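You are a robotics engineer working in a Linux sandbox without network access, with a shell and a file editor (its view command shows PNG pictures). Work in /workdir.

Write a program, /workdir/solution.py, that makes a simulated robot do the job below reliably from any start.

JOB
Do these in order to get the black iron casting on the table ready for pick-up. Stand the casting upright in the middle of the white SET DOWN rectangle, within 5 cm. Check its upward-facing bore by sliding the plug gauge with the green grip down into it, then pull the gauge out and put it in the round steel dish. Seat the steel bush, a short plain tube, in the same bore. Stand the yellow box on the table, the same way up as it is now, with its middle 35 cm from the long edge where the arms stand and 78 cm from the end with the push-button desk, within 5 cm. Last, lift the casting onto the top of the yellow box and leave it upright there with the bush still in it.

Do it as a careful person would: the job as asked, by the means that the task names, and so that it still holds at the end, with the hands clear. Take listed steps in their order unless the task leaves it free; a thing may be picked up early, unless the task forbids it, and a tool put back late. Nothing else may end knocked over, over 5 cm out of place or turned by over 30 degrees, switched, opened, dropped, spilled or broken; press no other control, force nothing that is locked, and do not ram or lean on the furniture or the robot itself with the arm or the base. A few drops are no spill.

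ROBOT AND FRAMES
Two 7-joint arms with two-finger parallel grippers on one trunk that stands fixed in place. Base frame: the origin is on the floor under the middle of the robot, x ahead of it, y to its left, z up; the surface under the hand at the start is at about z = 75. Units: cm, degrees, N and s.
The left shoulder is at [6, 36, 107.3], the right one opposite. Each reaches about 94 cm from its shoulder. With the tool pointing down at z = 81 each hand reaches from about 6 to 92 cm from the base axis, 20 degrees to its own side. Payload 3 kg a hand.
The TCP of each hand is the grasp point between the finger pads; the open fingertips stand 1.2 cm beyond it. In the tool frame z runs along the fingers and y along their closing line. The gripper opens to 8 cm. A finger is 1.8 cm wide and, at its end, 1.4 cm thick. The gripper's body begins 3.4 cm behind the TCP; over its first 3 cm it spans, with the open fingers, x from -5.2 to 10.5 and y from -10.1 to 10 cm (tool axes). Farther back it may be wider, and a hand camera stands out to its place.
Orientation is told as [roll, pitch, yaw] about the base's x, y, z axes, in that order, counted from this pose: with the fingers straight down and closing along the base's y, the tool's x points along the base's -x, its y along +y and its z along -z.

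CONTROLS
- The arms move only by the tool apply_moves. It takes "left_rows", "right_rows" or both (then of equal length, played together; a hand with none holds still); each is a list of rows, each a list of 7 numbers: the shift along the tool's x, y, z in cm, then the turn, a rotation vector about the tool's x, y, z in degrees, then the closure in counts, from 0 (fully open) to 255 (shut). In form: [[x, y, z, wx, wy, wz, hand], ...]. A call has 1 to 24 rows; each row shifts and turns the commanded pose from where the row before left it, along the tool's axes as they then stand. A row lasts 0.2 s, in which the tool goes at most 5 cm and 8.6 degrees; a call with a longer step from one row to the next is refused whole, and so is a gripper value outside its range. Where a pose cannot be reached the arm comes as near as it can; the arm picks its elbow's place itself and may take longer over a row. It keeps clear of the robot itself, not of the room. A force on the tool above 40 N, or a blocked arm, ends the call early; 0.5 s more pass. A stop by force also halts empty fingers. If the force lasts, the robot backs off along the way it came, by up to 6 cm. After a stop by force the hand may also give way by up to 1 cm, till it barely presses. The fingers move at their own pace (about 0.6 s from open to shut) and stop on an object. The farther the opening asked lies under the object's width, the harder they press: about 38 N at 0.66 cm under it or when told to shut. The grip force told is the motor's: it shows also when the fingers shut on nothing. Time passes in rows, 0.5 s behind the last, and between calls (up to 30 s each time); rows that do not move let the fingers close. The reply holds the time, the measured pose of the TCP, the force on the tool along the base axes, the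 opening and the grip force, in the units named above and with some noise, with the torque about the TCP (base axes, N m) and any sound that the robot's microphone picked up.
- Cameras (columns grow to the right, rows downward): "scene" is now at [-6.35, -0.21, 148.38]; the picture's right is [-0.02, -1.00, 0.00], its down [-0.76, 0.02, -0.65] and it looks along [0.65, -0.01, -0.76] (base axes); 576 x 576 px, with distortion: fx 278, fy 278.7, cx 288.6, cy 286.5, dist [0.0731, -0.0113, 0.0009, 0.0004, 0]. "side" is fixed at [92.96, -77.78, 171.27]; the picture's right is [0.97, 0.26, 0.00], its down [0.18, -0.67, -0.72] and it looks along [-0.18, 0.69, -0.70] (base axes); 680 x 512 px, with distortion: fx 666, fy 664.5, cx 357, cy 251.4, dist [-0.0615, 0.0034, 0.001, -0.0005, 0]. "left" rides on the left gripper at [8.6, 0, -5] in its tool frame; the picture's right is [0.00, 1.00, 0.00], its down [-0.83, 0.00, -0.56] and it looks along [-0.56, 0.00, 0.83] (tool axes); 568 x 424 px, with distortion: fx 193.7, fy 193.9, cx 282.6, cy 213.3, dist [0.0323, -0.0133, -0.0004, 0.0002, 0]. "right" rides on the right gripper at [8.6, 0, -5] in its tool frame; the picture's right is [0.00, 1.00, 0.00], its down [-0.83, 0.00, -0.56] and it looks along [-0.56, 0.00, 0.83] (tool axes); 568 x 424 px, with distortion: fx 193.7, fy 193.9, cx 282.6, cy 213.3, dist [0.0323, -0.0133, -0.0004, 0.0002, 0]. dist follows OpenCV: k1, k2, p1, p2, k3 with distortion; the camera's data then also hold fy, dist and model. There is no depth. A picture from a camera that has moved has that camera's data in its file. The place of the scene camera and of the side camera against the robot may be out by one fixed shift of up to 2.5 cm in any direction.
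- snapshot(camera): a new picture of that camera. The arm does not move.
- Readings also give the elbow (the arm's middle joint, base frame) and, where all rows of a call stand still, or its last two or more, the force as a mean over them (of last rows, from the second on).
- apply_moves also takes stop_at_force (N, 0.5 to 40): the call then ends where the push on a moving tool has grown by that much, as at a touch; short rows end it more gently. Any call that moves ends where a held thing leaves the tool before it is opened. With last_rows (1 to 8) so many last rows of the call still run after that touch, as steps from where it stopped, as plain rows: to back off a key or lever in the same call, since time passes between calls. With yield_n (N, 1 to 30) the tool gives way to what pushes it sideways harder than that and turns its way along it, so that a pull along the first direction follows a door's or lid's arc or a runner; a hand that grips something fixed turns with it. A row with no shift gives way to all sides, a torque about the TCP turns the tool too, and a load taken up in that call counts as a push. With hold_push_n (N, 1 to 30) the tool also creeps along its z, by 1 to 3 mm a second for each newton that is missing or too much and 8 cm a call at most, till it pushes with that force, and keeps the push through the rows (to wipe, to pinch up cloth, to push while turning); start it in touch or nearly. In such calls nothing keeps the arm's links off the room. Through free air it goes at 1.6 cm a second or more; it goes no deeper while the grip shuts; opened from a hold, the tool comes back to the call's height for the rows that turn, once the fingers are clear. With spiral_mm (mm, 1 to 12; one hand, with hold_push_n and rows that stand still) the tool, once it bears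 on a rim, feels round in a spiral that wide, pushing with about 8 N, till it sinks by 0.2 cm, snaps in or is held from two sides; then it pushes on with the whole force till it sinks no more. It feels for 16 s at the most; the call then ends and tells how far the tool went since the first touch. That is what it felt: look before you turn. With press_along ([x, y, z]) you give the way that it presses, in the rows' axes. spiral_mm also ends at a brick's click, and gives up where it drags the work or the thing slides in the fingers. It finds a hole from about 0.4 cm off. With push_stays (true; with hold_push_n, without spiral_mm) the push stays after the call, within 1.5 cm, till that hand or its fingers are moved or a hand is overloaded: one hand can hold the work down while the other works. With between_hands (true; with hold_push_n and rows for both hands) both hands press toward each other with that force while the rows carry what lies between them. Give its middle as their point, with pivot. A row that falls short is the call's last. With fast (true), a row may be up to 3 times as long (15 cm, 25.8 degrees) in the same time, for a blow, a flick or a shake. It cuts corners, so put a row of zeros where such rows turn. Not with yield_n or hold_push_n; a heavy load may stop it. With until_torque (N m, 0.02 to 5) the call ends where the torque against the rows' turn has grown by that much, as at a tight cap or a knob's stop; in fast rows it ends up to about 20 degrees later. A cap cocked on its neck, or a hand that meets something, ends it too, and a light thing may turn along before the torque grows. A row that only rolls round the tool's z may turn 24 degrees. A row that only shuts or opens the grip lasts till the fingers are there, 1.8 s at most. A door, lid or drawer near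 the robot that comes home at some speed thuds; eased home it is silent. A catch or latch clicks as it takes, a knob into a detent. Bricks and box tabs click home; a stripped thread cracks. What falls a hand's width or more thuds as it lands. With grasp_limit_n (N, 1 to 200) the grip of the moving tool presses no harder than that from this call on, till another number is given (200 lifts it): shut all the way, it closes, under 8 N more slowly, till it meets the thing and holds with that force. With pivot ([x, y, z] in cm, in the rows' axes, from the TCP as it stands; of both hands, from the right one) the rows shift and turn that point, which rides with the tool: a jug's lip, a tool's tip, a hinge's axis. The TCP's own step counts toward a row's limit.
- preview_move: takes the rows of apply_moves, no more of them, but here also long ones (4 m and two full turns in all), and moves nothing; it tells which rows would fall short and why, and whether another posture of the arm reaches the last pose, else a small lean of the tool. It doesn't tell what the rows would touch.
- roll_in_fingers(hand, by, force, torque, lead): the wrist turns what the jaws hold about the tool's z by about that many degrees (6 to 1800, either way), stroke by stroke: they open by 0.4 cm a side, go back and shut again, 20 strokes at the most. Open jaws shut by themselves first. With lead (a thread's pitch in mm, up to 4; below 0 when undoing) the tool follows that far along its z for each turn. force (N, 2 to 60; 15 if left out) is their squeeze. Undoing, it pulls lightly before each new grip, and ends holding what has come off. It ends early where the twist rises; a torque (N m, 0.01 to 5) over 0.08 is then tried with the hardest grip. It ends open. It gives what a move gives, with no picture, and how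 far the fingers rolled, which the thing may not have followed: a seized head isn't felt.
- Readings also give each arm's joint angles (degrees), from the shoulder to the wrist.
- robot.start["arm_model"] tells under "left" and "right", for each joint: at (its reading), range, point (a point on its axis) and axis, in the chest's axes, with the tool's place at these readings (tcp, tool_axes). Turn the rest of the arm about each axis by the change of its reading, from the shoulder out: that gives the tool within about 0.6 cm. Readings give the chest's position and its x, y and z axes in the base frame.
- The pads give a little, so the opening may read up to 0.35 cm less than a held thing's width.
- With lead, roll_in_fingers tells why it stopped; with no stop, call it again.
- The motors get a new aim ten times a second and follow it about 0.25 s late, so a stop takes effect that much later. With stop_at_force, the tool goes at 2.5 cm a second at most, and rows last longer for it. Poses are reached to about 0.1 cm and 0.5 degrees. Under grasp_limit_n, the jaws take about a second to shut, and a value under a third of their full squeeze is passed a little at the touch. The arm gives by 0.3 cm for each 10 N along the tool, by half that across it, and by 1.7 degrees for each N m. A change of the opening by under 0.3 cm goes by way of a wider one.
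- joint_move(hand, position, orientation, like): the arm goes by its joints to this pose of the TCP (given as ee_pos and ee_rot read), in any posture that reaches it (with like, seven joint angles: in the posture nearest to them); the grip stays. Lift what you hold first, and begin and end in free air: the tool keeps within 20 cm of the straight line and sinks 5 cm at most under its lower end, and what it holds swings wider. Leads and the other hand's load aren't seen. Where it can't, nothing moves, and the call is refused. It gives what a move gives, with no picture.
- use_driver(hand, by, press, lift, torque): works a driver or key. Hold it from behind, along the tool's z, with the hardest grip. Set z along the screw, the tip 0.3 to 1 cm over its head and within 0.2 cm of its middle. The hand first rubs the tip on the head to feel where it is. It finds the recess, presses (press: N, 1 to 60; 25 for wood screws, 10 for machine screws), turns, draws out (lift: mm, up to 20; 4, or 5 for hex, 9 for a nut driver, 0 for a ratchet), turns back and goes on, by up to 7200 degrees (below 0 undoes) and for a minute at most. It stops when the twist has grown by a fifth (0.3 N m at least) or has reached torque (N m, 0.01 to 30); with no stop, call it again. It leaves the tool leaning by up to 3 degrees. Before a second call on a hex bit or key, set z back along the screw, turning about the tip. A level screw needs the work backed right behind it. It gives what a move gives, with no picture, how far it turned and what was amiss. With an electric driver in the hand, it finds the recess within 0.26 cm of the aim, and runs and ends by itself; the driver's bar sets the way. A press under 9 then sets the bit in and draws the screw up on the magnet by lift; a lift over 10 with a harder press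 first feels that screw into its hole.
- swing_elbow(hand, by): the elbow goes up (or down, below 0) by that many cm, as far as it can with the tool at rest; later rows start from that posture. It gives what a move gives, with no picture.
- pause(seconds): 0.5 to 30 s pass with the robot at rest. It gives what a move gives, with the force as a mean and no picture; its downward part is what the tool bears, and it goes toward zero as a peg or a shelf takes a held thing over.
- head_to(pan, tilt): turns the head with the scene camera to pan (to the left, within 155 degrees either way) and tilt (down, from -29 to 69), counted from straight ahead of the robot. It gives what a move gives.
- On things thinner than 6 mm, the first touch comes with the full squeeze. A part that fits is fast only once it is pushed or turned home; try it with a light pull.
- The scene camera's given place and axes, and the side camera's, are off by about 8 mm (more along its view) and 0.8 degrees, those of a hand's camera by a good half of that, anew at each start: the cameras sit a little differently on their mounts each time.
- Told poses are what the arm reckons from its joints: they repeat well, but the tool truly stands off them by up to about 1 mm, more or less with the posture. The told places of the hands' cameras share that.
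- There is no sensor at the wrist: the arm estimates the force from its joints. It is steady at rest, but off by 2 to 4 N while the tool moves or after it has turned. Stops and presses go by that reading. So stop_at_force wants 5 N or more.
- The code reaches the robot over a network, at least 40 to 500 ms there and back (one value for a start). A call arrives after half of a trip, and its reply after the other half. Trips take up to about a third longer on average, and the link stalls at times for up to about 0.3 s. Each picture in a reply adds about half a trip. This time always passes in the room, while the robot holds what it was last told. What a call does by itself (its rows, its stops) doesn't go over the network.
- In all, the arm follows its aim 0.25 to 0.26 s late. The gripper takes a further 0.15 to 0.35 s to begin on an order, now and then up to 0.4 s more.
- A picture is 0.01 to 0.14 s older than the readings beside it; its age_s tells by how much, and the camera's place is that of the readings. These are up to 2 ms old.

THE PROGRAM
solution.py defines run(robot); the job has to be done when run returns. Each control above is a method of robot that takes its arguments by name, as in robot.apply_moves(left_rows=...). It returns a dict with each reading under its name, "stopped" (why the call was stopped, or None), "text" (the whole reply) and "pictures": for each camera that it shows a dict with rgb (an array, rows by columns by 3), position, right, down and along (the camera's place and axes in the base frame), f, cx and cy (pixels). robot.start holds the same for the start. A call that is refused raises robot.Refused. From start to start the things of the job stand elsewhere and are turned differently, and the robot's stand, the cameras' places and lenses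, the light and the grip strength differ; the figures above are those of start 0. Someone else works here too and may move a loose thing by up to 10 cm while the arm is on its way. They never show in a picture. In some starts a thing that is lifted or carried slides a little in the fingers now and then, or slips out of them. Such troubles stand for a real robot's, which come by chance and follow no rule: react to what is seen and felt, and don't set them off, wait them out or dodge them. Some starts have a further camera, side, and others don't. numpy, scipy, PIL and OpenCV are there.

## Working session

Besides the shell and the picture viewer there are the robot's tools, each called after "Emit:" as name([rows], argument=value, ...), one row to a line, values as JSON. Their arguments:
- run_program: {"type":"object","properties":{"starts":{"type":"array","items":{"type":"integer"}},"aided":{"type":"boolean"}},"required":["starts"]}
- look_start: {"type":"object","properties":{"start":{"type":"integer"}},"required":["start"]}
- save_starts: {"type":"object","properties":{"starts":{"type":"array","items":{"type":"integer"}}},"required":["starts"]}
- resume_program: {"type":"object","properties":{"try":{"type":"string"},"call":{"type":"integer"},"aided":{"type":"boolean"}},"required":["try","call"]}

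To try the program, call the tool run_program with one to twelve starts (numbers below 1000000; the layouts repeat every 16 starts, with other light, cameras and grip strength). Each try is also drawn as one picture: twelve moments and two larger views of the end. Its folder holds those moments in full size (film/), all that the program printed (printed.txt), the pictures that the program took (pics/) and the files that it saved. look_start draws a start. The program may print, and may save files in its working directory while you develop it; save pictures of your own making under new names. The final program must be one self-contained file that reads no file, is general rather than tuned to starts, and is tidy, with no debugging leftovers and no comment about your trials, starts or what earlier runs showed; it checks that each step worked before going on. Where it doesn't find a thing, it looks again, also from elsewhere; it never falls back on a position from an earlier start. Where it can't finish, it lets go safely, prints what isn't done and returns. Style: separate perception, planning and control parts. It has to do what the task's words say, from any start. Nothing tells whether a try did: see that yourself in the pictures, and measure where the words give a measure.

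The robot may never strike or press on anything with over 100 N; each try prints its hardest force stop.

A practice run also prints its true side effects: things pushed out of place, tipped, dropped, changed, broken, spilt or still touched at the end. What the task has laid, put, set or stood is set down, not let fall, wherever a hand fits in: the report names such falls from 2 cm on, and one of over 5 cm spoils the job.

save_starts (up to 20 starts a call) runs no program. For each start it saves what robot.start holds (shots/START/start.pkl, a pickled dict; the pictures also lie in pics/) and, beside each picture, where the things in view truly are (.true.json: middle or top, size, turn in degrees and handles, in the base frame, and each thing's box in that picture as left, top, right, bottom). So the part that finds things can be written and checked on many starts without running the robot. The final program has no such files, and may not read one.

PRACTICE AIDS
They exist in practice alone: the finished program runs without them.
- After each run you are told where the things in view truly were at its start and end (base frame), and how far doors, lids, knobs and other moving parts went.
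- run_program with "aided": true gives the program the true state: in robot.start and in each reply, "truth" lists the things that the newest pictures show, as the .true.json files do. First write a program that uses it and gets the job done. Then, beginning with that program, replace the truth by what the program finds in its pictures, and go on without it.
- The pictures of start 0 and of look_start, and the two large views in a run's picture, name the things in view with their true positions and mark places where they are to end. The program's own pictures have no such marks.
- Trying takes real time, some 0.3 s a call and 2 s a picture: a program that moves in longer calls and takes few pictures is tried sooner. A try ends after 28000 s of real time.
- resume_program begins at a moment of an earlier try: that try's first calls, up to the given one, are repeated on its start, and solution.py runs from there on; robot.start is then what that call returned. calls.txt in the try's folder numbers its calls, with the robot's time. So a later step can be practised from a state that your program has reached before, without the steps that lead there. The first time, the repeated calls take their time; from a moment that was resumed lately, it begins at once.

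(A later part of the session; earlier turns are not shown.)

```bash
cd /workdir && cat src/2_planning.py
```

```text
# ======================================================================================================
# Planning
# ======================================================================================================

HOVER = 9.0  # a hand looks once more from this far over its grip
CRUISE = TABLE + 32.0  # an empty hand passes over everything on the table at this height
PARKED = {"left": np.array([44.0, 28.0, 113.0, -45.0, 0.0]), "right": np.array([42.0, -44.0, 113.0, 40.0, 0.0])}
WALL_OPENING, BOX_OPENING, PEG_PLAY = 3.8, 4.2, 2.4
LYING_GRIPS = ((0, 25), (0, 12), (180, -45), (180, -30))  # yaw from a lying peg's heading, and tilt
WALL_GRIPS = {"tall": [np.array([*TALL_WALL_GRIP, 0, tilt]) for tilt in (14, 20, 28, 42)],
              "low": [np.array([*LOW_WALL_GRIP, 180, tilt]) for tilt in (22, 28)]}
LEAST_SPREAD = 42  # the angle that two hands on the casting need between them
ASIDE_COST = 6.0  # what it is worth not to have to put a thing aside
CAMERA_IN_TOOL, CAMERA_PITCH = np.array([8.6, 0.0, -5.0]), 34.0
AWAY, CLOSE, GONE, UNCHECKED = range(4)  # how a leg of a route stands to the thing that it works on


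def lattice(xs, ys, zs):
    return np.array(list(itertools.product(xs, ys, zs)), float)


HAND_POINTS = np.vstack([
    lattice((-2.5, 0, 2.5), np.linspace(-10, 10, 11), (-3.8,)),
    lattice((-2.7, 2.7), np.linspace(-10.3, 10.3, 11), (-5.8, -7.9, -10)),
    lattice((0,), (-10.3, 10.3), (-5.8, -7.9, -10)),
    lattice((-5.2,), (-1.8, 0, 1.8), (-4.8, -6.6, -8.5)),
    lattice((8.0, 10.6), (-1.3, 1.3), (-4.8, -7.9)),
    lattice((4.5, 6.3), (-0.6, 0.6), (-7.2,))])
# Balls round the wrist and the hand, in the tool's frame: x, y, z, radius.
WRIST_BALLS = np.array([(0, 0, -13, 4.8), (5.5, 0, -13, 3.3), (0, 0, -19, 5.2), (0, 0, -25, 5.2)])
HAND_BALLS = np.array([(0, -7, -6.5, 3.8), (0, 0, -6.5, 3.8), (0, 7, -6.5, 3.8), (9.3, 0, -6.3, 2.0)])
POLE = np.array([-13.0, 0.0, 0.0, 0.0])  # it carries the robot's head


def finger_points(opening):
    outline = [(0, 1.2), (1.4, 1.2), (0, -0.6), (1.7, -0.6), (2.6, -2.0), (0.3, -2.0), (2.6, -3.5)]
    return np.array([(x, sign * (opening / 2 + y), z) for x in (-0.9, 0.9) for sign in (-1, 1) for y, z in outline])


def in_base(poses, points):
    """Points of the tool at many poses."""
    return poses[..., None, :3] + points @ np.swapaxes(attitude(poses), -1, -2)


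def crowding(gap, margin):
    """The cost of a clearance: none when ample, steep under the margin, endless under a third of it."""
    cost = np.clip(1 - gap / (margin + 2.5), 0, None) ** 2 + 20 * np.clip(1 - gap / margin, 0, None) ** 2
    return np.where(gap < margin / 3, np.inf, cost)


class Arm:
    """The kinematics of one arm, for many postures at once."""

    def __init__(self, side, start):
        model = start["arm_model"][side]
        origin, axes = np.array(start["chest position"], float), np.array(start["chest axes"], float)
        self.inward = -1.0 if side == "left" else 1.0
        self.at, self.limits = np.array(model["at"], float), np.array(model["range"], float)
        self.points = origin + np.array(model["point"]) @ axes
        self.axes = np.array(model["axis"]) @ axes
        self.axes /= np.linalg.norm(self.axes, axis=1, keepdims=True)
        self.tcp, self.tool = origin + np.array(model["tcp"]) @ axes, (np.array(model["tool_axes"]) @ axes).T
        self.shoulder = self.points[0]
        self.rest = self.follow(np.array([10.0, -30, 0, 136, 0, 73, -35]), np.tile(PARKED[side], (1, 4, 1)))[0][0, -1]

    def forward(self, q):
        """The TCP, the tool's axes, and a point and the direction of each joint's axis."""
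        turn, shift = np.tile(np.eye(3), (len(q), 1, 1)), np.zeros((len(q), 3))
        points, axes = [], []
        for point, axis, angle in zip(self.points, self.axes, np.radians(q - self.at).T):
            points.append(turn @ point + shift)
            axes.append(turn @ axis)
            cross = np.cross(np.eye(3), axis)
            turn = turn @ (np.eye(3) + np.sin(angle)[:, None, None] * cross
                           + (1 - np.cos(angle))[:, None, None] * (cross @ cross))
            shift = points[-1] - turn @ point
        return turn @ self.tcp + shift, turn @ self.tool, np.stack(points, 1), np.stack(axes, 1)

    def follow(self, posture, paths):
        """The postures along paths of poses, by the least motion of the joints, and the cost of each.

        Postures cost more near a joint's stop, near full stretch and where joints have to race.
        """
        q, postures, costs = np.broadcast_to(posture, (len(paths), 7)), [], []
        for poses in np.swapaxes(paths, 0, 1):
            wanted = attitude(poses)
            for _ in range(3):
                tcp, tool, points, axes = self.forward(q)
                error = np.hstack([poses[:, :3] - tcp, 15 * np.cross(tool, wanted, axis=1).sum(2)])
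                jacobian = np.concatenate([np.cross(axes, tcp[:, None] - points), 30 * axes], 2)
                normal = np.swapaxes(jacobian, 1, 2) @ jacobian + 0.3 * np.eye(6)
                step = (jacobian @ np.linalg.solve(normal, error[..., None]))[..., 0]
                q = q + np.clip(np.degrees(step), -25, 25)
            room = np.minimum(np.minimum(q - self.limits[:, 0], self.limits[:, 1] - q).min(1), q[:, 3] - 36)
            leverage = np.sqrt(np.linalg.eigvalsh(normal)[:, 0])
            cost = 3 * np.clip(1 - room / 25, 0, None) ** 2 + 4 * np.clip(1 - leverage / 9, 0, None) ** 2
            postures.append(q)
            costs.append(np.where((room > 2) & (np.linalg.norm(error, axis=1) < 0.5), cost, np.inf))
        return np.stack(postures, 1), np.stack(costs, 1)

    def postures_at(self, pose):
        """Distinct postures in which the arm reaches a pose."""
        seeds = np.random.default_rng(0).uniform(*(0.7 * self.limits.T), (90, 7))
        seeds[:, 3], seeds[:, 5] = 110, 60
        postures, costs = (each[:, -1] for each in self.follow(seeds, np.tile(pose, (len(seeds), 9, 1))))
        found = []
        for index in np.argsort(costs)[:np.isfinite(costs).sum()]:
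            if all(np.abs(postures[index] - posture).max() > 16 for posture in found):
                found.append(postures[index])
        return found

    def balls(self, q):
        """Balls that cover the links, then the hand: their centres for each posture, and their radii."""
        tcp, tool, points, axes = self.forward(q.reshape(-1, 7))
        shoulder, upper, elbow, wrist = (points[:, i] for i in (0, 2, 3, 4))
        bar, forearm = self.inward * axes[:, 5], -axes[:, 4]
        forearm = forearm * np.sign(((elbow - wrist) * forearm).sum(1, keepdims=True))
        links = [(shoulder - (0, 0, 18), 8), (shoulder, 10), ((shoulder + upper) / 2, 7.5), (upper, 7),
                 (elbow, 9), (wrist + 31 * forearm, 6.5),
                 (wrist + 22 * forearm, 6.5), (wrist + 14 * forearm + 5.5 * bar, 5),
                 (wrist + 7 * forearm + 7.5 * bar, 4.8), (wrist + 8 * bar, 5.3), (wrist, 6)]
        on_tool = np.vstack([WRIST_BALLS, HAND_BALLS])
        centres = np.concatenate([np.stack([centre for centre, _ in links], 1),
                                  tcp[:, None] + on_tool[:, :3] @ np.swapaxes(tool, 1, 2)], 1)
        radii = np.array([radius for _, radius in links] + list(on_tool[:, 3]), np.float32)
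        return centres.reshape(q.shape[:-1] + (-1, 3)).astype(np.float32), radii

    def heading(self, point):
        return np.degrees(np.arctan2(point[1] - self.shoulder[1], point[0] - self.shoulder[0]))

    def overreach(self, point):
        """The dislike of a point on the other arm's side."""
        return max(0, self.inward * point[1] - 10) / 8

    def pose(self, point, yaw, tilt):
        """A pose with its yaw wound into the range of the last joint."""
        return np.array([*point[:3], wrap(yaw, self.heading(point) + 45 * self.inward), tilt], float)


def subdivide(routes, counts):
    """Paths of poses along routes of waypoints, with so many steps for each leg."""
    legs = [routes[:, i, None] + (routes[:, i + 1, None] - routes[:, i, None]) * np.linspace(0, 1, n + 1)[1:, None]
            for i, n in enumerate(counts)]
    return np.concatenate(legs, 1)


def steps_for(routes):
    legs = np.abs(np.diff(routes, axis=1))
    return np.maximum(np.ceil(np.maximum(np.linalg.norm(legs[..., :3], axis=-1) / 4,
                                         legs[..., 3:].max(-1) / 14).max(0)), 1).astype(int)


def meeting(one, two):
    """The cost of how near two arms come, for each pairing of their alternatives. Each is given by its balls."""
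    (centres, radii), (others, other_radii) = one, two
    least = np.full((len(centres), len(others)), np.inf, np.float32)
    for step in range(max(centres.shape[1], others.shape[1])):
        a, b = (each[:, min(step, each.shape[1] - 1)].reshape(-1, 3) for each in (centres, others))
        squares = (a * a).sum(1)[:, None] + (b * b).sum(1) - 2 * a @ b.T
        distance = np.sqrt(np.abs(squares)).reshape(len(centres), len(radii), len(others), -1)
        least = np.minimum(least, ((distance - radii[:, None, None]).min(1) - other_radii).min(2))
    return np.where(least > -2.0, 2 * np.clip(1 - least / 3, 0, None) ** 2, np.inf)


class Motions:
    """Alternative motions of one arm. Each follows one of some routes, from a posture of its own."""

    def __init__(self, arm, routes, counts, stages, opening, postures, which=None, load=np.zeros((0, 3))):
        paths, stage = subdivide(np.array(routes, float), counts), np.repeat(stages, counts)
        self.which = np.arange(len(paths)) if which is None else np.asarray(which)
        joints, strain = arm.follow(postures, paths[self.which])
        checked = stage != UNCHECKED
        self.stage, self.end = stage[checked], joints[:, -1]
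        self.hand = in_base(paths[:, checked], np.vstack([HAND_POINTS, finger_points(opening), load]))
        self.loaded = len(load)
        self.balls = arm.balls(joints[:, checked])
        self.cost = strain[:, checked].max(1) + np.linalg.norm(np.diff(joints, axis=1), axis=-1).sum(1) / 600
        self.cost += self.links_near("pole", POLE)

    def links_near(self, name, place, live=slice(None)):
        centres, radii = self.balls
        gap = gap_to(name, place, centres[:, live, :-len(HAND_BALLS)]) - radii[:-len(HAND_BALLS)]
        return crowding(gap.min((1, 2), initial=np.inf), 2.0)

    def near(self, name, place, target=False):
        """The cost of how near each motion comes to a thing.

        Close to its target, the hand may touch it with its load, or with its fingers if it is empty.
        """
        live = self.stage <= (CLOSE if target else GONE)
        close = (self.stage[live] == CLOSE) & (target or name == "area")
        gap = gap_to(name, place, self.hand[:, live])
        gap[:, close, -self.loaded if self.loaded else len(HAND_POINTS):] = np.inf
        hand = crowding(gap.min(2, initial=np.inf), np.where(close, 0.15 if target else 0.8, 1.2)).max(1, initial=0)
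        return hand[self.which] + self.links_near(name, place, live)


@dataclass
class Hold:
    """How a hand holds a peg, told for the peg upright."""
    name: str
    side: str
    tilt: float
    height: float  # of the TCP over the peg's foot
    width: float

    @classmethod
    def by_top(cls, name, side, tilt):
        peg, lean = PEGS[name], np.radians(abs(tilt))
        return cls(name, side, tilt, peg.length - peg.pinch + 1.2 * np.cos(lean) + 0.9 * np.sin(lean), peg.width)

    def foot(self):
        """The rim of the peg's foot, in the tool's frame."""
        rim = to_base([[0, 0, -self.height, turn] for turn in range(0, 360, 45)], (PEGS[self.name].width / 2, 0, 0))
        return rim @ attitude(np.array([0, 0, 0, 0, self.tilt]))

    def hull(self, pose):
        """Points round the peg, with the hand at a pose."""
        peg = PEGS[self.name]
        ends = [[*pose[:2], pose[2] - self.height + z, turn] for z in (-0.3, peg.length) for turn in range(0, 360, 30)]
        return to_base(ends, (peg.width / 2 + 0.3, 0, 0))

    def lowest(self, home):
        """How low the peg's foot gets in a home while it is held: the fingers have to stay over the bore's rim."""
        peg = PEGS[self.name]
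        return max(SEATS[home], BORE_TOP + 0.2 + peg.pinch - peg.length if home == "casting" else 0)

    def way_out(self, pose):
        """The poses by which the opened hand leaves the standing peg."""
        back = drawn_back(pose, 5) if abs(self.tilt) > 40 else raised(pose, 5)
        return [back, raised(back, 6)]


@dataclass
class Way:
    """A planned route of one hand."""
    cost: float
    route: list
    index: int  # which of the offered endings it has
    posture: np.ndarray  # in which the arm ends


@dataclass
class Errand:
    """How a hand takes a peg, and its ways: first down to the peg, then to each of its homes."""
    cost: float
    hold: Hold
    ways: list


@dataclass
class Carry:
    """How two hands take the casting, how high they carry it and where they put it."""
    cost: float
    grips: dict  # for each hand, its pose in the casting's frame
    postures: dict  # for each arm, the posture at its first waypoint
    height: float
    goal: np.ndarray
    blockers: list  # the things that have to be put aside first


def grip_at(place, grip):
    """A pose given in a thing's frame, in the base frame."""
    return np.array([*to_base(place, grip[:3]), place[3] + grip[3], grip[4]])


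def casting_between(start, goal, share):
    """The casting's place on a straight way along which it turns about its middle."""
    middle = to_base(start, CASTING_MIDDLE) * (1 - share) + to_base(goal, CASTING_MIDDLE) * share
    return casting_about(middle, start[3] * (1 - share) + goal[3] * share)


def casting_about(middle, yaw):
    return np.array([*to_base([*middle, yaw], np.negative(CASTING_MIDDLE)), yaw])


def casting_sweep(start, goal, height):
    """Points of the casting's base on its way, and where it comes down."""
    base = lattice(np.linspace(-4, 11, 7), np.linspace(-4.7, 5.4, 5), (0,))
    way = np.vstack([to_base(casting_between(start, goal, share), base) for share in np.linspace(0, 1, 16)])
    way[:, 2] = height
    return way, to_base(goal, base)


CARRY_STAGES = [AWAY, AWAY, CLOSE] + [GONE] * 8
CARRY_COUNTS = [2, 2, 3, 3, 3, 3, 3, 3, 3, 2, 1]


def off_wall(pose):
    return [raised(pose, HOVER), drawn_back(raised(pose, HOVER), 8)]


def carry_route(grip, start, goal, height):
    """A hand's waypoints: two that lead in, its hover, its grip, five in the air, the goal and two that lead out."""
    stations = [casting_between(start, goal, share) for share in np.linspace(0, 1, 5)]
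    stations = [start] + [raised(station, height - station[2]) for station in stations] + [goal]
    hover = raised(grip_at(start, grip), HOVER)
    near = drawn_back(hover, 6)
    return ([raised(near, max(0, CRUISE - 2 - near[2])), near, hover] + [grip_at(place, grip) for place in stations]
            + off_wall(grip_at(goal, grip)))
< truncated lines 302-358 >
...st first; from here, or after another way.

        The hand crosses the table at no less than one of some heights (height, dislike). An empty hand keeps high.
        """
        here, posture = (after.route[-1], after.posture) if after else (self.rig.pose(side), None)
        options = [(index, dislike + extra + self.arms[side].overreach(end[0]), transit(here, end[0], height) + end[1:])
                   for index, (dislike, end) in enumerate(ends)
                   for height, extra in heights or [(0, apart(here, end[0]) / 20), (CRUISE, 0.4)]]
        motions = self._judged(side, [route for _, _, route in options], [UNCHECKED, AWAY, AWAY] + stages, opening,
                               posture=posture, **how)
        return ranked(Way(cost + dislike, route, index, end)
                      for (index, dislike, route), cost, end in zip(options, motions.cost, motions.end))

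    def ways_to(self, side, pose):
        return self._ways(side, [(0, [pose])], [], self.rig.opening(side))

    def swings(self, side, starts, ends):
        """Moves by the joints from postures to postures: their costs in the room, and their balls."""
        arm, (starts, ends) = self.arms[side], np.broadcast_arrays(np.atleast_2d(starts), np.atleast_2d(ends))
        joints = starts[:, None] + (ends - starts)[:, None] * np.linspace(0, 1, 13)[:, None]
        tcp = arm.forward(joints.reshape(-1, 7))[0].reshape(len(joints), -1, 3)
        line = tcp[:, :1] + (tcp[:, -1:] - tcp[:, :1]) * np.linspace(0, 1, 13)[:, None]
        stray = np.linalg.norm(tcp[:, :, None] - line[:, None], axis=-1).min(2).max(1)
        sag = tcp[:, [0, -1], 2].min(1) - tcp[..., 2].min(1)
        cost = np.where((stray < 18) & (sag < 4.5), np.linalg.norm(ends - starts, axis=1) / 200, np.inf)
        centres, radii = arm.balls(joints)
        for name, place in [*self.places.items(), ("pole", POLE)]:
            cost += crowding(np.minimum((gap_to(name, place, centres) - radii).min((1, 2)),
                                        gap_to(name, place, tcp).min(1) - 3), 2.0)
        return cost, (centres, radii)

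    def ways_to_rest(self, side):
        """The ways to poses from which the arm swings freely into its rest."""
        here, arm = self.rig.pose(side), self.arms[side]
        ends = [np.array([*(here[:2] + share * (PARKED[side][:2] - here[:2])), max(here[2], CRUISE), here[3], tilt])
                for share in (0, 0.2, 0.5, 0.8) for tilt in (here[4], 0)] + [PARKED[side]]
        ways = self._ways(side, [(0, [end]) for end in ends], [], self.rig.opening(side),
                          [(0, 0.4), (min(here[2] + 6, CRUISE), 0.2), (CRUISE, 0)])
        if ways:
            costs, balls = self.swings(side, [way.posture for way in ways], arm.rest)
            for way, cost in zip(ways, costs + meeting(balls, self._standing(other(side)))[:, 0]):
                way.cost += cost
        return ranked(ways)

    def viewpoints(self, side, point, distance, least_slant, unlike):
        """The ways to poses from which the hand's camera sees a point, if possible from a new direction."""
        ends = []
        for yaw, slant in itertools.product(range(0, 360, 30), range(least_slant, 51, 14)):
            sight = attitude(np.array([0, 0, 0, yaw, slant]))[:, 2]
            pose = self.arms[side].pose(np.asarray(point) - distance * sight, yaw, slant - CAMERA_PITCH + 8)
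            sameness = 0 if unlike is None else max(0, 1 - abs(wrap(yaw - unlike)) / 80)
            ends.append((slant / 40 + 3 * sameness, [shifted(pose, -attitude(pose) @ CAMERA_IN_TOOL)]))
        return self._ways(side, ends, [], self.rig.opening(side))

    def take_peg(self, hold):
        """The ways to a hover over a standing peg and down to its top."""
        point = raised(self.places[hold.name], hold.height)
        poses = [self.arms[hold.side].pose(point, yaw, hold.tilt) for yaw in range(0, 360, 15)]
        return self._ways(hold.side, [(0, [raised(pose, HOVER), pose]) for pose in poses], [CLOSE],
                          hold.width + PEG_PLAY, target=hold.name)

    def bring_peg(self, hold, home, after=None):
        """The ways of a held peg, as low as can be, to the entry of a home, down into it and of the hand away."""
        point = raised(self.places[home], hold.lowest(home) + hold.height)
        poses = [self.arms[hold.side].pose(point, yaw, hold.tilt) for yaw in range(0, 360, 15)]
        heights = [(TABLE + hold.height + foot, foot / 6) for foot in (ENTRIES[home], 12.5, BOX_TOP + 2.5)]
        ends = [(bore_hidden(self.places[home], pose) if home == "casting" else 0,
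                 [raised(pose, ENTRIES[home] - hold.lowest(home)), pose, hold.way_out(pose)[0]]) for pose in poses]
        return self._ways(hold.side, ends, [CLOSE, CLOSE], hold.width + 0.9, heights, after, target=home, hold=hold)

    def errands(self, name, homes):
        """How a standing peg can be taken and brought to each of its homes in turn, the best first."""
        errands = []
        for tilt, side in itertools.product((0, 12, -12, 24, -24, 36, -36), SIDES):
            hold, dislike = Hold.by_top(name, side, tilt), abs(tilt) / 8 + 3 * self.failures.count((name, side))
            ways = self.take_peg(hold)[:1] if dislike < cheapest(errands) - 1 else []
            for home in homes:
                onward = ways and self.bring_peg(hold, home, ways[-1])[:1]
                ways = onward and ways + onward
            if ways:
                errands = ranked(errands + [Errand(dislike + sum(way.cost for way in ways), hold, ways)])
        return errands

    def righting(self, name):
        """How a lying peg is stood up: the hold, the way down to it and the spot for it; or None."""
        peg, options = PEGS[name], []
        for side, end, (flip, tilt) in itertools.product(SIDES, (0, 180) if name == "bush" else (0,), LYING_GRIPS):
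            place = self.places[name][:4] + (0, 0, 0, end)
            dip = 1.2 * np.cos(np.radians(tilt)) + 0.9 * abs(np.sin(np.radians(tilt)))
            pose = grip_at(place, np.array([peg.length / 2 - peg.waist, 0, dip + 0.35, flip, tilt]))
            pose = self.arms[side].pose(pose, pose[3], tilt)
            hold = Hold(name, side, tilt + (90 if flip else -90), peg.waist, peg.waist_width)
            options += [(way, hold) for way in self._ways(side, [(0, [raised(pose, HOVER), pose])], [CLOSE],
                                                          peg.width + PEG_PLAY, target=name)[:1]]
        least, best = np.inf, None
        for (distance, spot), (way, hold) in itertools.product(self.free_places(name, self.places[name])[:10], options):
            self.places["spot"], cost = spot, way.cost + distance / 6
            if cost + 2 < least:
                cost += cheapest(self.bring_peg(hold, "spot", way))
                if cost < least:
                    least, best = cost, (hold, way, spot)
        return best

    def box_slides(self, goal):
        """Pinches on the box for drawing it to a point, the best first: the way, the hand, the grip and its width."""
        place, options = self.places["box"], []
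        pinches = [((-7.0, y, 18.8), tilt, 0.2, 0.0) for y in (-12.4, 12.4) for tilt in (20, 35, 50)]
        pinches += [((-5.2, 11.5, 21.3), tilt, 2.0, 1.5) for tilt in (-25, -12, 0, 15)]
        grips = [(np.array([*point, flip, tilt if flip == 0 else -tilt]), width, dislike)
                 for point, tilt, width, dislike in pinches for flip in (0, 180)]
        for side, arm in self.arms.items():
            ends = []
            for grip, _, dislike in grips:
                pose = grip_at(place, grip)
                pose = arm.pose(pose, pose[3], pose[4])
                slid = [shifted(pose, shift) for shift in box_shifts(place, goal)]
                ends.append((dislike, [drawn_back(pose, HOVER), pose, *slid, drawn_back(slid[-1], HOVER)]))
            options += [(way, side, *grips[way.index][:2])
                        for way in self._ways(side, ends, [CLOSE, GONE, GONE, GONE], BOX_OPENING, target="box")]
        return sorted(options, key=lambda option: option[0].cost)

    # ---- two hands ----

    def cargo(self):
        """The things that ride in the casting."""
        return [name for name in PEGS if name in self.places and apart(self.places[name], self.places["casting"]) < 2]

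    def casting_carries(self, spots, movable=()):
        """Ways to carry the casting to one of some spots (middle, yaw, dislike), the best first."""
        start, carries = self.places["casting"], []
        for walls in (("tall", "low"), ("low", "tall")):
            grips = {side: WALL_GRIPS[wall] for side, wall in zip(SIDES, walls)}
            holds = {side: self._holds(side, grips[side], movable) for side in SIDES}
            if not all(holds.values()):
                continue
            for middle, yaw, dislike in spots:
                if abs(wrap(yaw + grips["left"][0][3] - self.arms["left"].heading(middle) + 90)) < 90:
                    goal = casting_about(middle, wrap(yaw, start[3]))
                    heights = [height for height in TABLE + np.array([3.5, 13.5, BOX_TOP + 3])
                               if height > max(start[2], goal[2]) + 2]
                    for height in heights[:2]:
                        carries += self._pairings(grips, holds, goal, height, dislike + (height - TABLE) / 15, movable)
        return ranked(carries)

    def _holds(self, side, grips, movable):
        """The ways in which one arm gets from its rest to a wall and lifts it: index of the grip, posture and cost."""
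        arm, start = self.arms[side], self.places["casting"]
        routes = [carry_route(grip, start, start, start[2] + 3)[:5] for grip in grips]
        holds = [(index, posture) for index, route in enumerate(routes) for posture in arm.postures_at(route[0])]
        if not holds:
            return []
        which, postures = map(np.array, zip(*holds))
        lifts = Motions(arm, routes, CARRY_COUNTS[:4], CARRY_STAGES[:4], WALL_OPENING, postures, which)
        lead = self.swings(side, arm.rest, postures)[0] + np.array(grips)[which, 4] / 60
        cost = lead + lifts.cost + sum(lifts.near(name, place, name == "casting") for name, place in self.places.items()
                                       if name not in [*movable, *self.cargo()])
        return [(*holds[i], lead[i]) for i in np.flatnonzero(np.isfinite(cost))]

    def _pairings(self, grips, holds, goal, height, dislike, movable):
        """The best carries to one goal at one height."""
        start, motions, own, tilts = self.places["casting"], {}, {}, {}
        for side in SIDES:
            which, postures, lead = map(np.array, zip(*holds[side]))
            routes = [carry_route(grip, start, goal, height) for grip in grips[side]]
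            motions[side] = Motions(self.arms[side], routes, CARRY_COUNTS, CARRY_STAGES, WALL_OPENING, postures, which)
            own[side], tilts[side] = lead + motions[side].cost, np.array(grips[side])[which, 4]
        cost = np.where(np.add.outer(*tilts.values()) >= LEAST_SPREAD, dislike + np.add.outer(*own.values()), np.inf)
        if not np.isfinite(cost).any():
            return []
        cost += meeting(*(motions[side].balls for side in SIDES))
        hindrances = {name: self._hindrance(name, place, motions, goal, height)
                      for name, place in self.places.items() if name not in self.cargo()}
        for name, hindrance in hindrances.items():
            cost += np.minimum(hindrance, ASIDE_COST) if name in movable else hindrance
        best = [np.unravel_index(index, cost.shape) for index in np.argsort(cost, axis=None)[:2]]
        return [Carry(cost[pair], {side: grips[side][holds[side][i][0]] for side, i in zip(SIDES, pair)},
                      {side: holds[side][i][1] for side, i in zip(SIDES, pair)}, height, goal,
                      [name for name in movable if hindrances[name][pair] > ASIDE_COST])
                for pair in best]

    def _hindrance(self, name, place, motions, goal, height):
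        """How much a thing is in the way of each pairing of the two arms' motions, and of the casting."""
        cost = np.add.outer(*(motions[side].near(name, place, name == "casting") for side in SIDES))
        if name == "casting":
            return cost
        way, landing = casting_sweep(self.places["casting"], goal, height)
        clear = gap_to(name, place, way).min() > 2.4 and gap_to(name, place, landing + (0, 0, 2)).min() > 1.5
        return cost + (0 if clear else np.inf)

    def entry_order(self, carry):
        """The order in which the arms best swing to the start of a carry; empty if they would meet."""
        def cost(first, second):
            balls = {side: self.swings(side, self.rig.joints(side), carry.postures[side])[1] for side in SIDES}
            return (meeting(balls[first], self._standing(second))
                    + meeting(balls[second], self._standing(first, carry.postures[first]))).item()
        order = min((SIDES, SIDES[::-1]), key=lambda order: cost(*order))
        return order if np.isfinite(cost(*order)) else ()

    def free_places(self, name, near):
        """Free places on the table for a thing, round a place: how far each is, and the place."""
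        area, free = self.places["area"], []
        if name == "box":
            shifts = [(x, y, 0) for x in (0, 2.5, 4, 6) for y in (0, -3, -6)]
            outline, room = lattice((-7.8, 0, 7.8), np.linspace(-12.5, 12.5, 7), (2,)), 1.0
        else:
            shifts = [(0, 0, 0)] + [to_base([0, 0, 0, turn], (way, 0, 0))
                                    for way in (8, 13, 18, 24) for turn in range(0, 360, 30)]
            outline, room = np.array([(0, 0, 2.0)]), 7.0
        for shift in shifts:
            place = shifted([*near[:2], TABLE, near[3]], shift)
            gaps = {thing: gap_to(thing, self.places[thing], to_base(place, outline)).min()
                    for thing in self.places if thing != name}
            inside = name == "box" or (-30 < place[0] - area[0] < 5 and -65 < place[1] - area[1] < 15)
            if inside and gaps.pop("area") > 1 and min(gaps.values()) > room:
                free.append((np.linalg.norm(shift), place))
        return free

    def places_aside(self, name, carry):
        """Free places near a thing where it is out of a carry's way, the best first."""
        motions = {side: Motions(self.arms[side], [carry_route(grip, self.places["casting"], carry.goal, carry.height)],
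                                 CARRY_COUNTS, CARRY_STAGES, WALL_OPENING, carry.postures[side])
                   for side, grip in carry.grips.items()}
        judged = [(self._hindrance(name, place, motions, carry.goal, carry.height).item(),
                   way / (3 if name == "box" else 12), place) for way, place in self.free_places(name, self.places[name])]
        return [place for cost, _, place in sorted(judged, key=lambda each: each[0] + each[1]) if cost < ASIDE_COST / 2]
```

```bash
cd /workdir && cat src/3_control.py
```

```text
# ======================================================================================================
# Control
# ======================================================================================================

FULL_OPENING = 8.0


class Rig:
    """The robot's arms, hands and cameras, with the poses that the arms were last told."""

    def __init__(self, robot):
        self.robot, self.readings = robot, robot.start
        self.aim = {side: self.measured(side) for side in SIDES}
        self.yaw = {side: self.readings[side + "_ee_rot"][2] for side in SIDES}
        self.closure = dict.fromkeys(SIDES, 0)

    # ---- readings ----

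    def measured(self, side):
        turn = Rotation.from_euler("xyz", self.readings[side + "_ee_rot"], degrees=True).as_matrix()
        return np.array(self.readings[side + "_ee_pos"], float), turn @ np.diag([-1.0, 1.0, -1.0])

    def pose(self, side):
        point, axes = self.aim[side]
        yaw = wrap(np.degrees(np.arctan2(-axes[0, 1], axes[1, 1])), self.yaw[side])
        return np.array([*point, yaw, np.degrees(np.arctan2(-axes[2, 0], -axes[2, 2]))])

    def joints(self, side):
        return np.array(self.readings[side + "_joint angles"], float)

    def opening(self, side):
        return self.readings[side + "_gripper_width"]

    def load(self, sides):
        """The weight that these hands bear."""
        return -sum(self.readings[side + "_wrist_force"][2] for side in sides)

    def holds(self, side, width):
        """Whether the fingers press on something of about this width."""
        return abs(self.opening(side) - width) < 0.45 and self.readings[side + "_finger_force"] > 8

    def picture(self, camera):
        return self.robot.snapshot(camera=camera)["pictures"][camera]

    # ---- motion ----

    def turn_head(self, pan, tilt):
        self.readings = self.robot.head_to(pan=pan, tilt=tilt)

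    def _rows(self, side, poses):
        point, axes = self.aim[side]
        rows = []
        for pose in poses:
            turned = attitude(pose)
            row = [*axes.T @ (pose[:3] - point), *Rotation.from_matrix(axes.T @ turned).as_rotvec(degrees=True)]
            rows.append([float(value) for value in row] + [self.closure[side]])
            point, axes = pose[:3], turned
        return rows

    def play(self, paths, **options):
        """Moves hands through poses, one a row. Returns why they stopped on the way, or None."""
        for first in range(0, len(next(iter(paths.values()))), 24):
            part = {side: np.asarray(poses)[first:first + 24] for side, poses in paths.items()}
            rows = {side + "_rows": self._rows(side, poses) for side, poses in part.items()}
            self.readings = self.robot.apply_moves(**rows, **options)
            stopped = self.readings["stopped"]
            for side, poses in part.items():
                point, axes = self.measured(side)
                self.aim[side], self.yaw[side] = (poses[-1, :3], attitude(poses[-1])), poses[-1, 3]
                if "hold_push_n" in options or "now the measured one" in self.readings["text"]:
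                    self.aim[side] = point, axes
                    self.yaw[side] = poses[np.linalg.norm(attitude(poses) - axes, axis=(1, 2)).argmin(), 3]
                elif stopped:
                    self.aim[side] = point, self.aim[side][1]
                elif np.linalg.norm(point - poses[-1, :3]) > 1.5:
                    stopped = f"the {side} hand fell short"
            if stopped:
                return stopped
        return None

    def _leg(self, starts, goals, step, turn, eased):
        count = max(max(np.linalg.norm(goals[side][:3] - starts[side][:3]) / step,
                        np.linalg.norm(goals[side][3:] - starts[side][3:]) / turn) for side in goals)
        shares = progress(int(np.ceil(count * (1.55 if eased else 1) + 1e-6)), eased)
        return {side: starts[side] + (goals[side] - starts[side]) * shares[:, None] for side in goals}

    def travel(self, routes, step=4.5, turn=7.5, eased=False):
        """Moves through waypoints in free air."""
        starts, legs = {side: self.pose(side) for side in routes}, []
        for poses in zip(*routes.values()):
            goals = dict(zip(routes, poses))
            if any(np.abs(goals[side] - starts[side]).max() > 0.02 for side in goals):
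                legs.append(self._leg(starts, goals, step, turn, eased))
                starts = goals
        if legs:
            self.expect_free(self.play({side: np.vstack([leg[side] for leg in legs]) for side in routes}))

    @staticmethod
    def expect_free(stopped):
        if stopped:
            raise Setback(stopped)

    def shift(self, sides, by, **how):
        self.travel({side: [shifted(self.pose(side), by)] for side in sides}, **how)

    def feel(self, goals, force, step=0.5):
        """Moves slowly and straight to poses. Returns whether a hand met something on the way."""
        starts = {side: self.pose(side) for side in goals}
        stopped = self.play(self._leg(starts, goals, step, 2.0, False), stop_at_force=force)
        if stopped and "as much as was asked" not in stopped:
            raise Setback(stopped)
        return stopped is not None

    def trim(self, side, pose, reach=0.0):
        """Takes out the level error of the point that hangs this far under the TCP, as the readings tell it."""
        point, axes = self.measured(side)
        down = np.array([0, 0, -reach])
        error = pose[:3] + down - (point + axes @ attitude(pose).T @ down)
        if np.hypot(*error[:2]) > 0.03:
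            self.shift([side], (error[0], error[1], 0))

    def set_opening(self, sides, width, rows=5, **options):
        for side in sides:
            self.closure[side] = int(round(255 * (1 - width / FULL_OPENING)))
        self.expect_free(self.play({side: [self.pose(side)] * rows for side in sides}, **options))

    def close_gently(self, sides):
        """Shuts the fingers slowly on something heavy, and lets the hands go to where it centres them."""
        for limit in (7, 200):
            self.set_opening(sides, 0, rows=8, grasp_limit_n=limit)
            centred = {}
            for side in sides:
                across = self.aim[side][1][:, 1]
                centred[side] = [shifted(self.pose(side), across * (across @ (self.measured(side)[0] - self.aim[side][0])))]
            self.travel(centred)

    def search_hole(self, side, force=8, spiral=5):
        """Presses straight down and feels round till what the hand holds sinks into a hole."""
        pose = self.pose(side)
        down = [float(value) for value in -attitude(pose)[2]]
        stopped = self.play({side: [pose] * 12}, hold_push_n=force, spiral_mm=spiral, press_along=down)
        if stopped and "left the tool" in stopped:
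            raise Setback(stopped)

    def swing(self, side, pose, posture):
        """Goes by the joints to a pose, in a posture. Returns whether the robot found a way."""
        try:
            self.readings = self.robot.joint_move(
                hand=side, position=[float(value) for value in pose[:3]],
                orientation=[0.0, float(-pose[4]), float(wrap(pose[3]))], like=[float(angle) for angle in posture])
        except self.robot.Refused:
            return False
        self.aim[side], self.yaw[side] = (pose[:3], attitude(pose)), pose[3]
        if self.readings["stopped"]:
            self.aim[side] = self.measured(side)
            raise Setback(self.readings["stopped"])
        return True

    def in_reach(self, routes):
        """Asks the robot whether its arms can follow these waypoints without meeting each other."""
        routes = {side: np.array([self.pose(side), *route]) for side, route in routes.items()}
        counts = 1 + np.max([np.abs(np.diff(route[:, 3])) for route in routes.values()], 0).astype(int) // 100
        rows = {side + "_rows": self._rows(side, subdivide(route[None], counts)[0]) for side, route in routes.items()}
        return "fall short" not in self.robot.preview_move(**rows)["text"]


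def progress(count, eased):
    """The shares of a way that are done after each of so many rows."""
    share = np.linspace(0, 1, count + 1)[1:]
    return share * share * (3 - 2 * share) if eased else share
```

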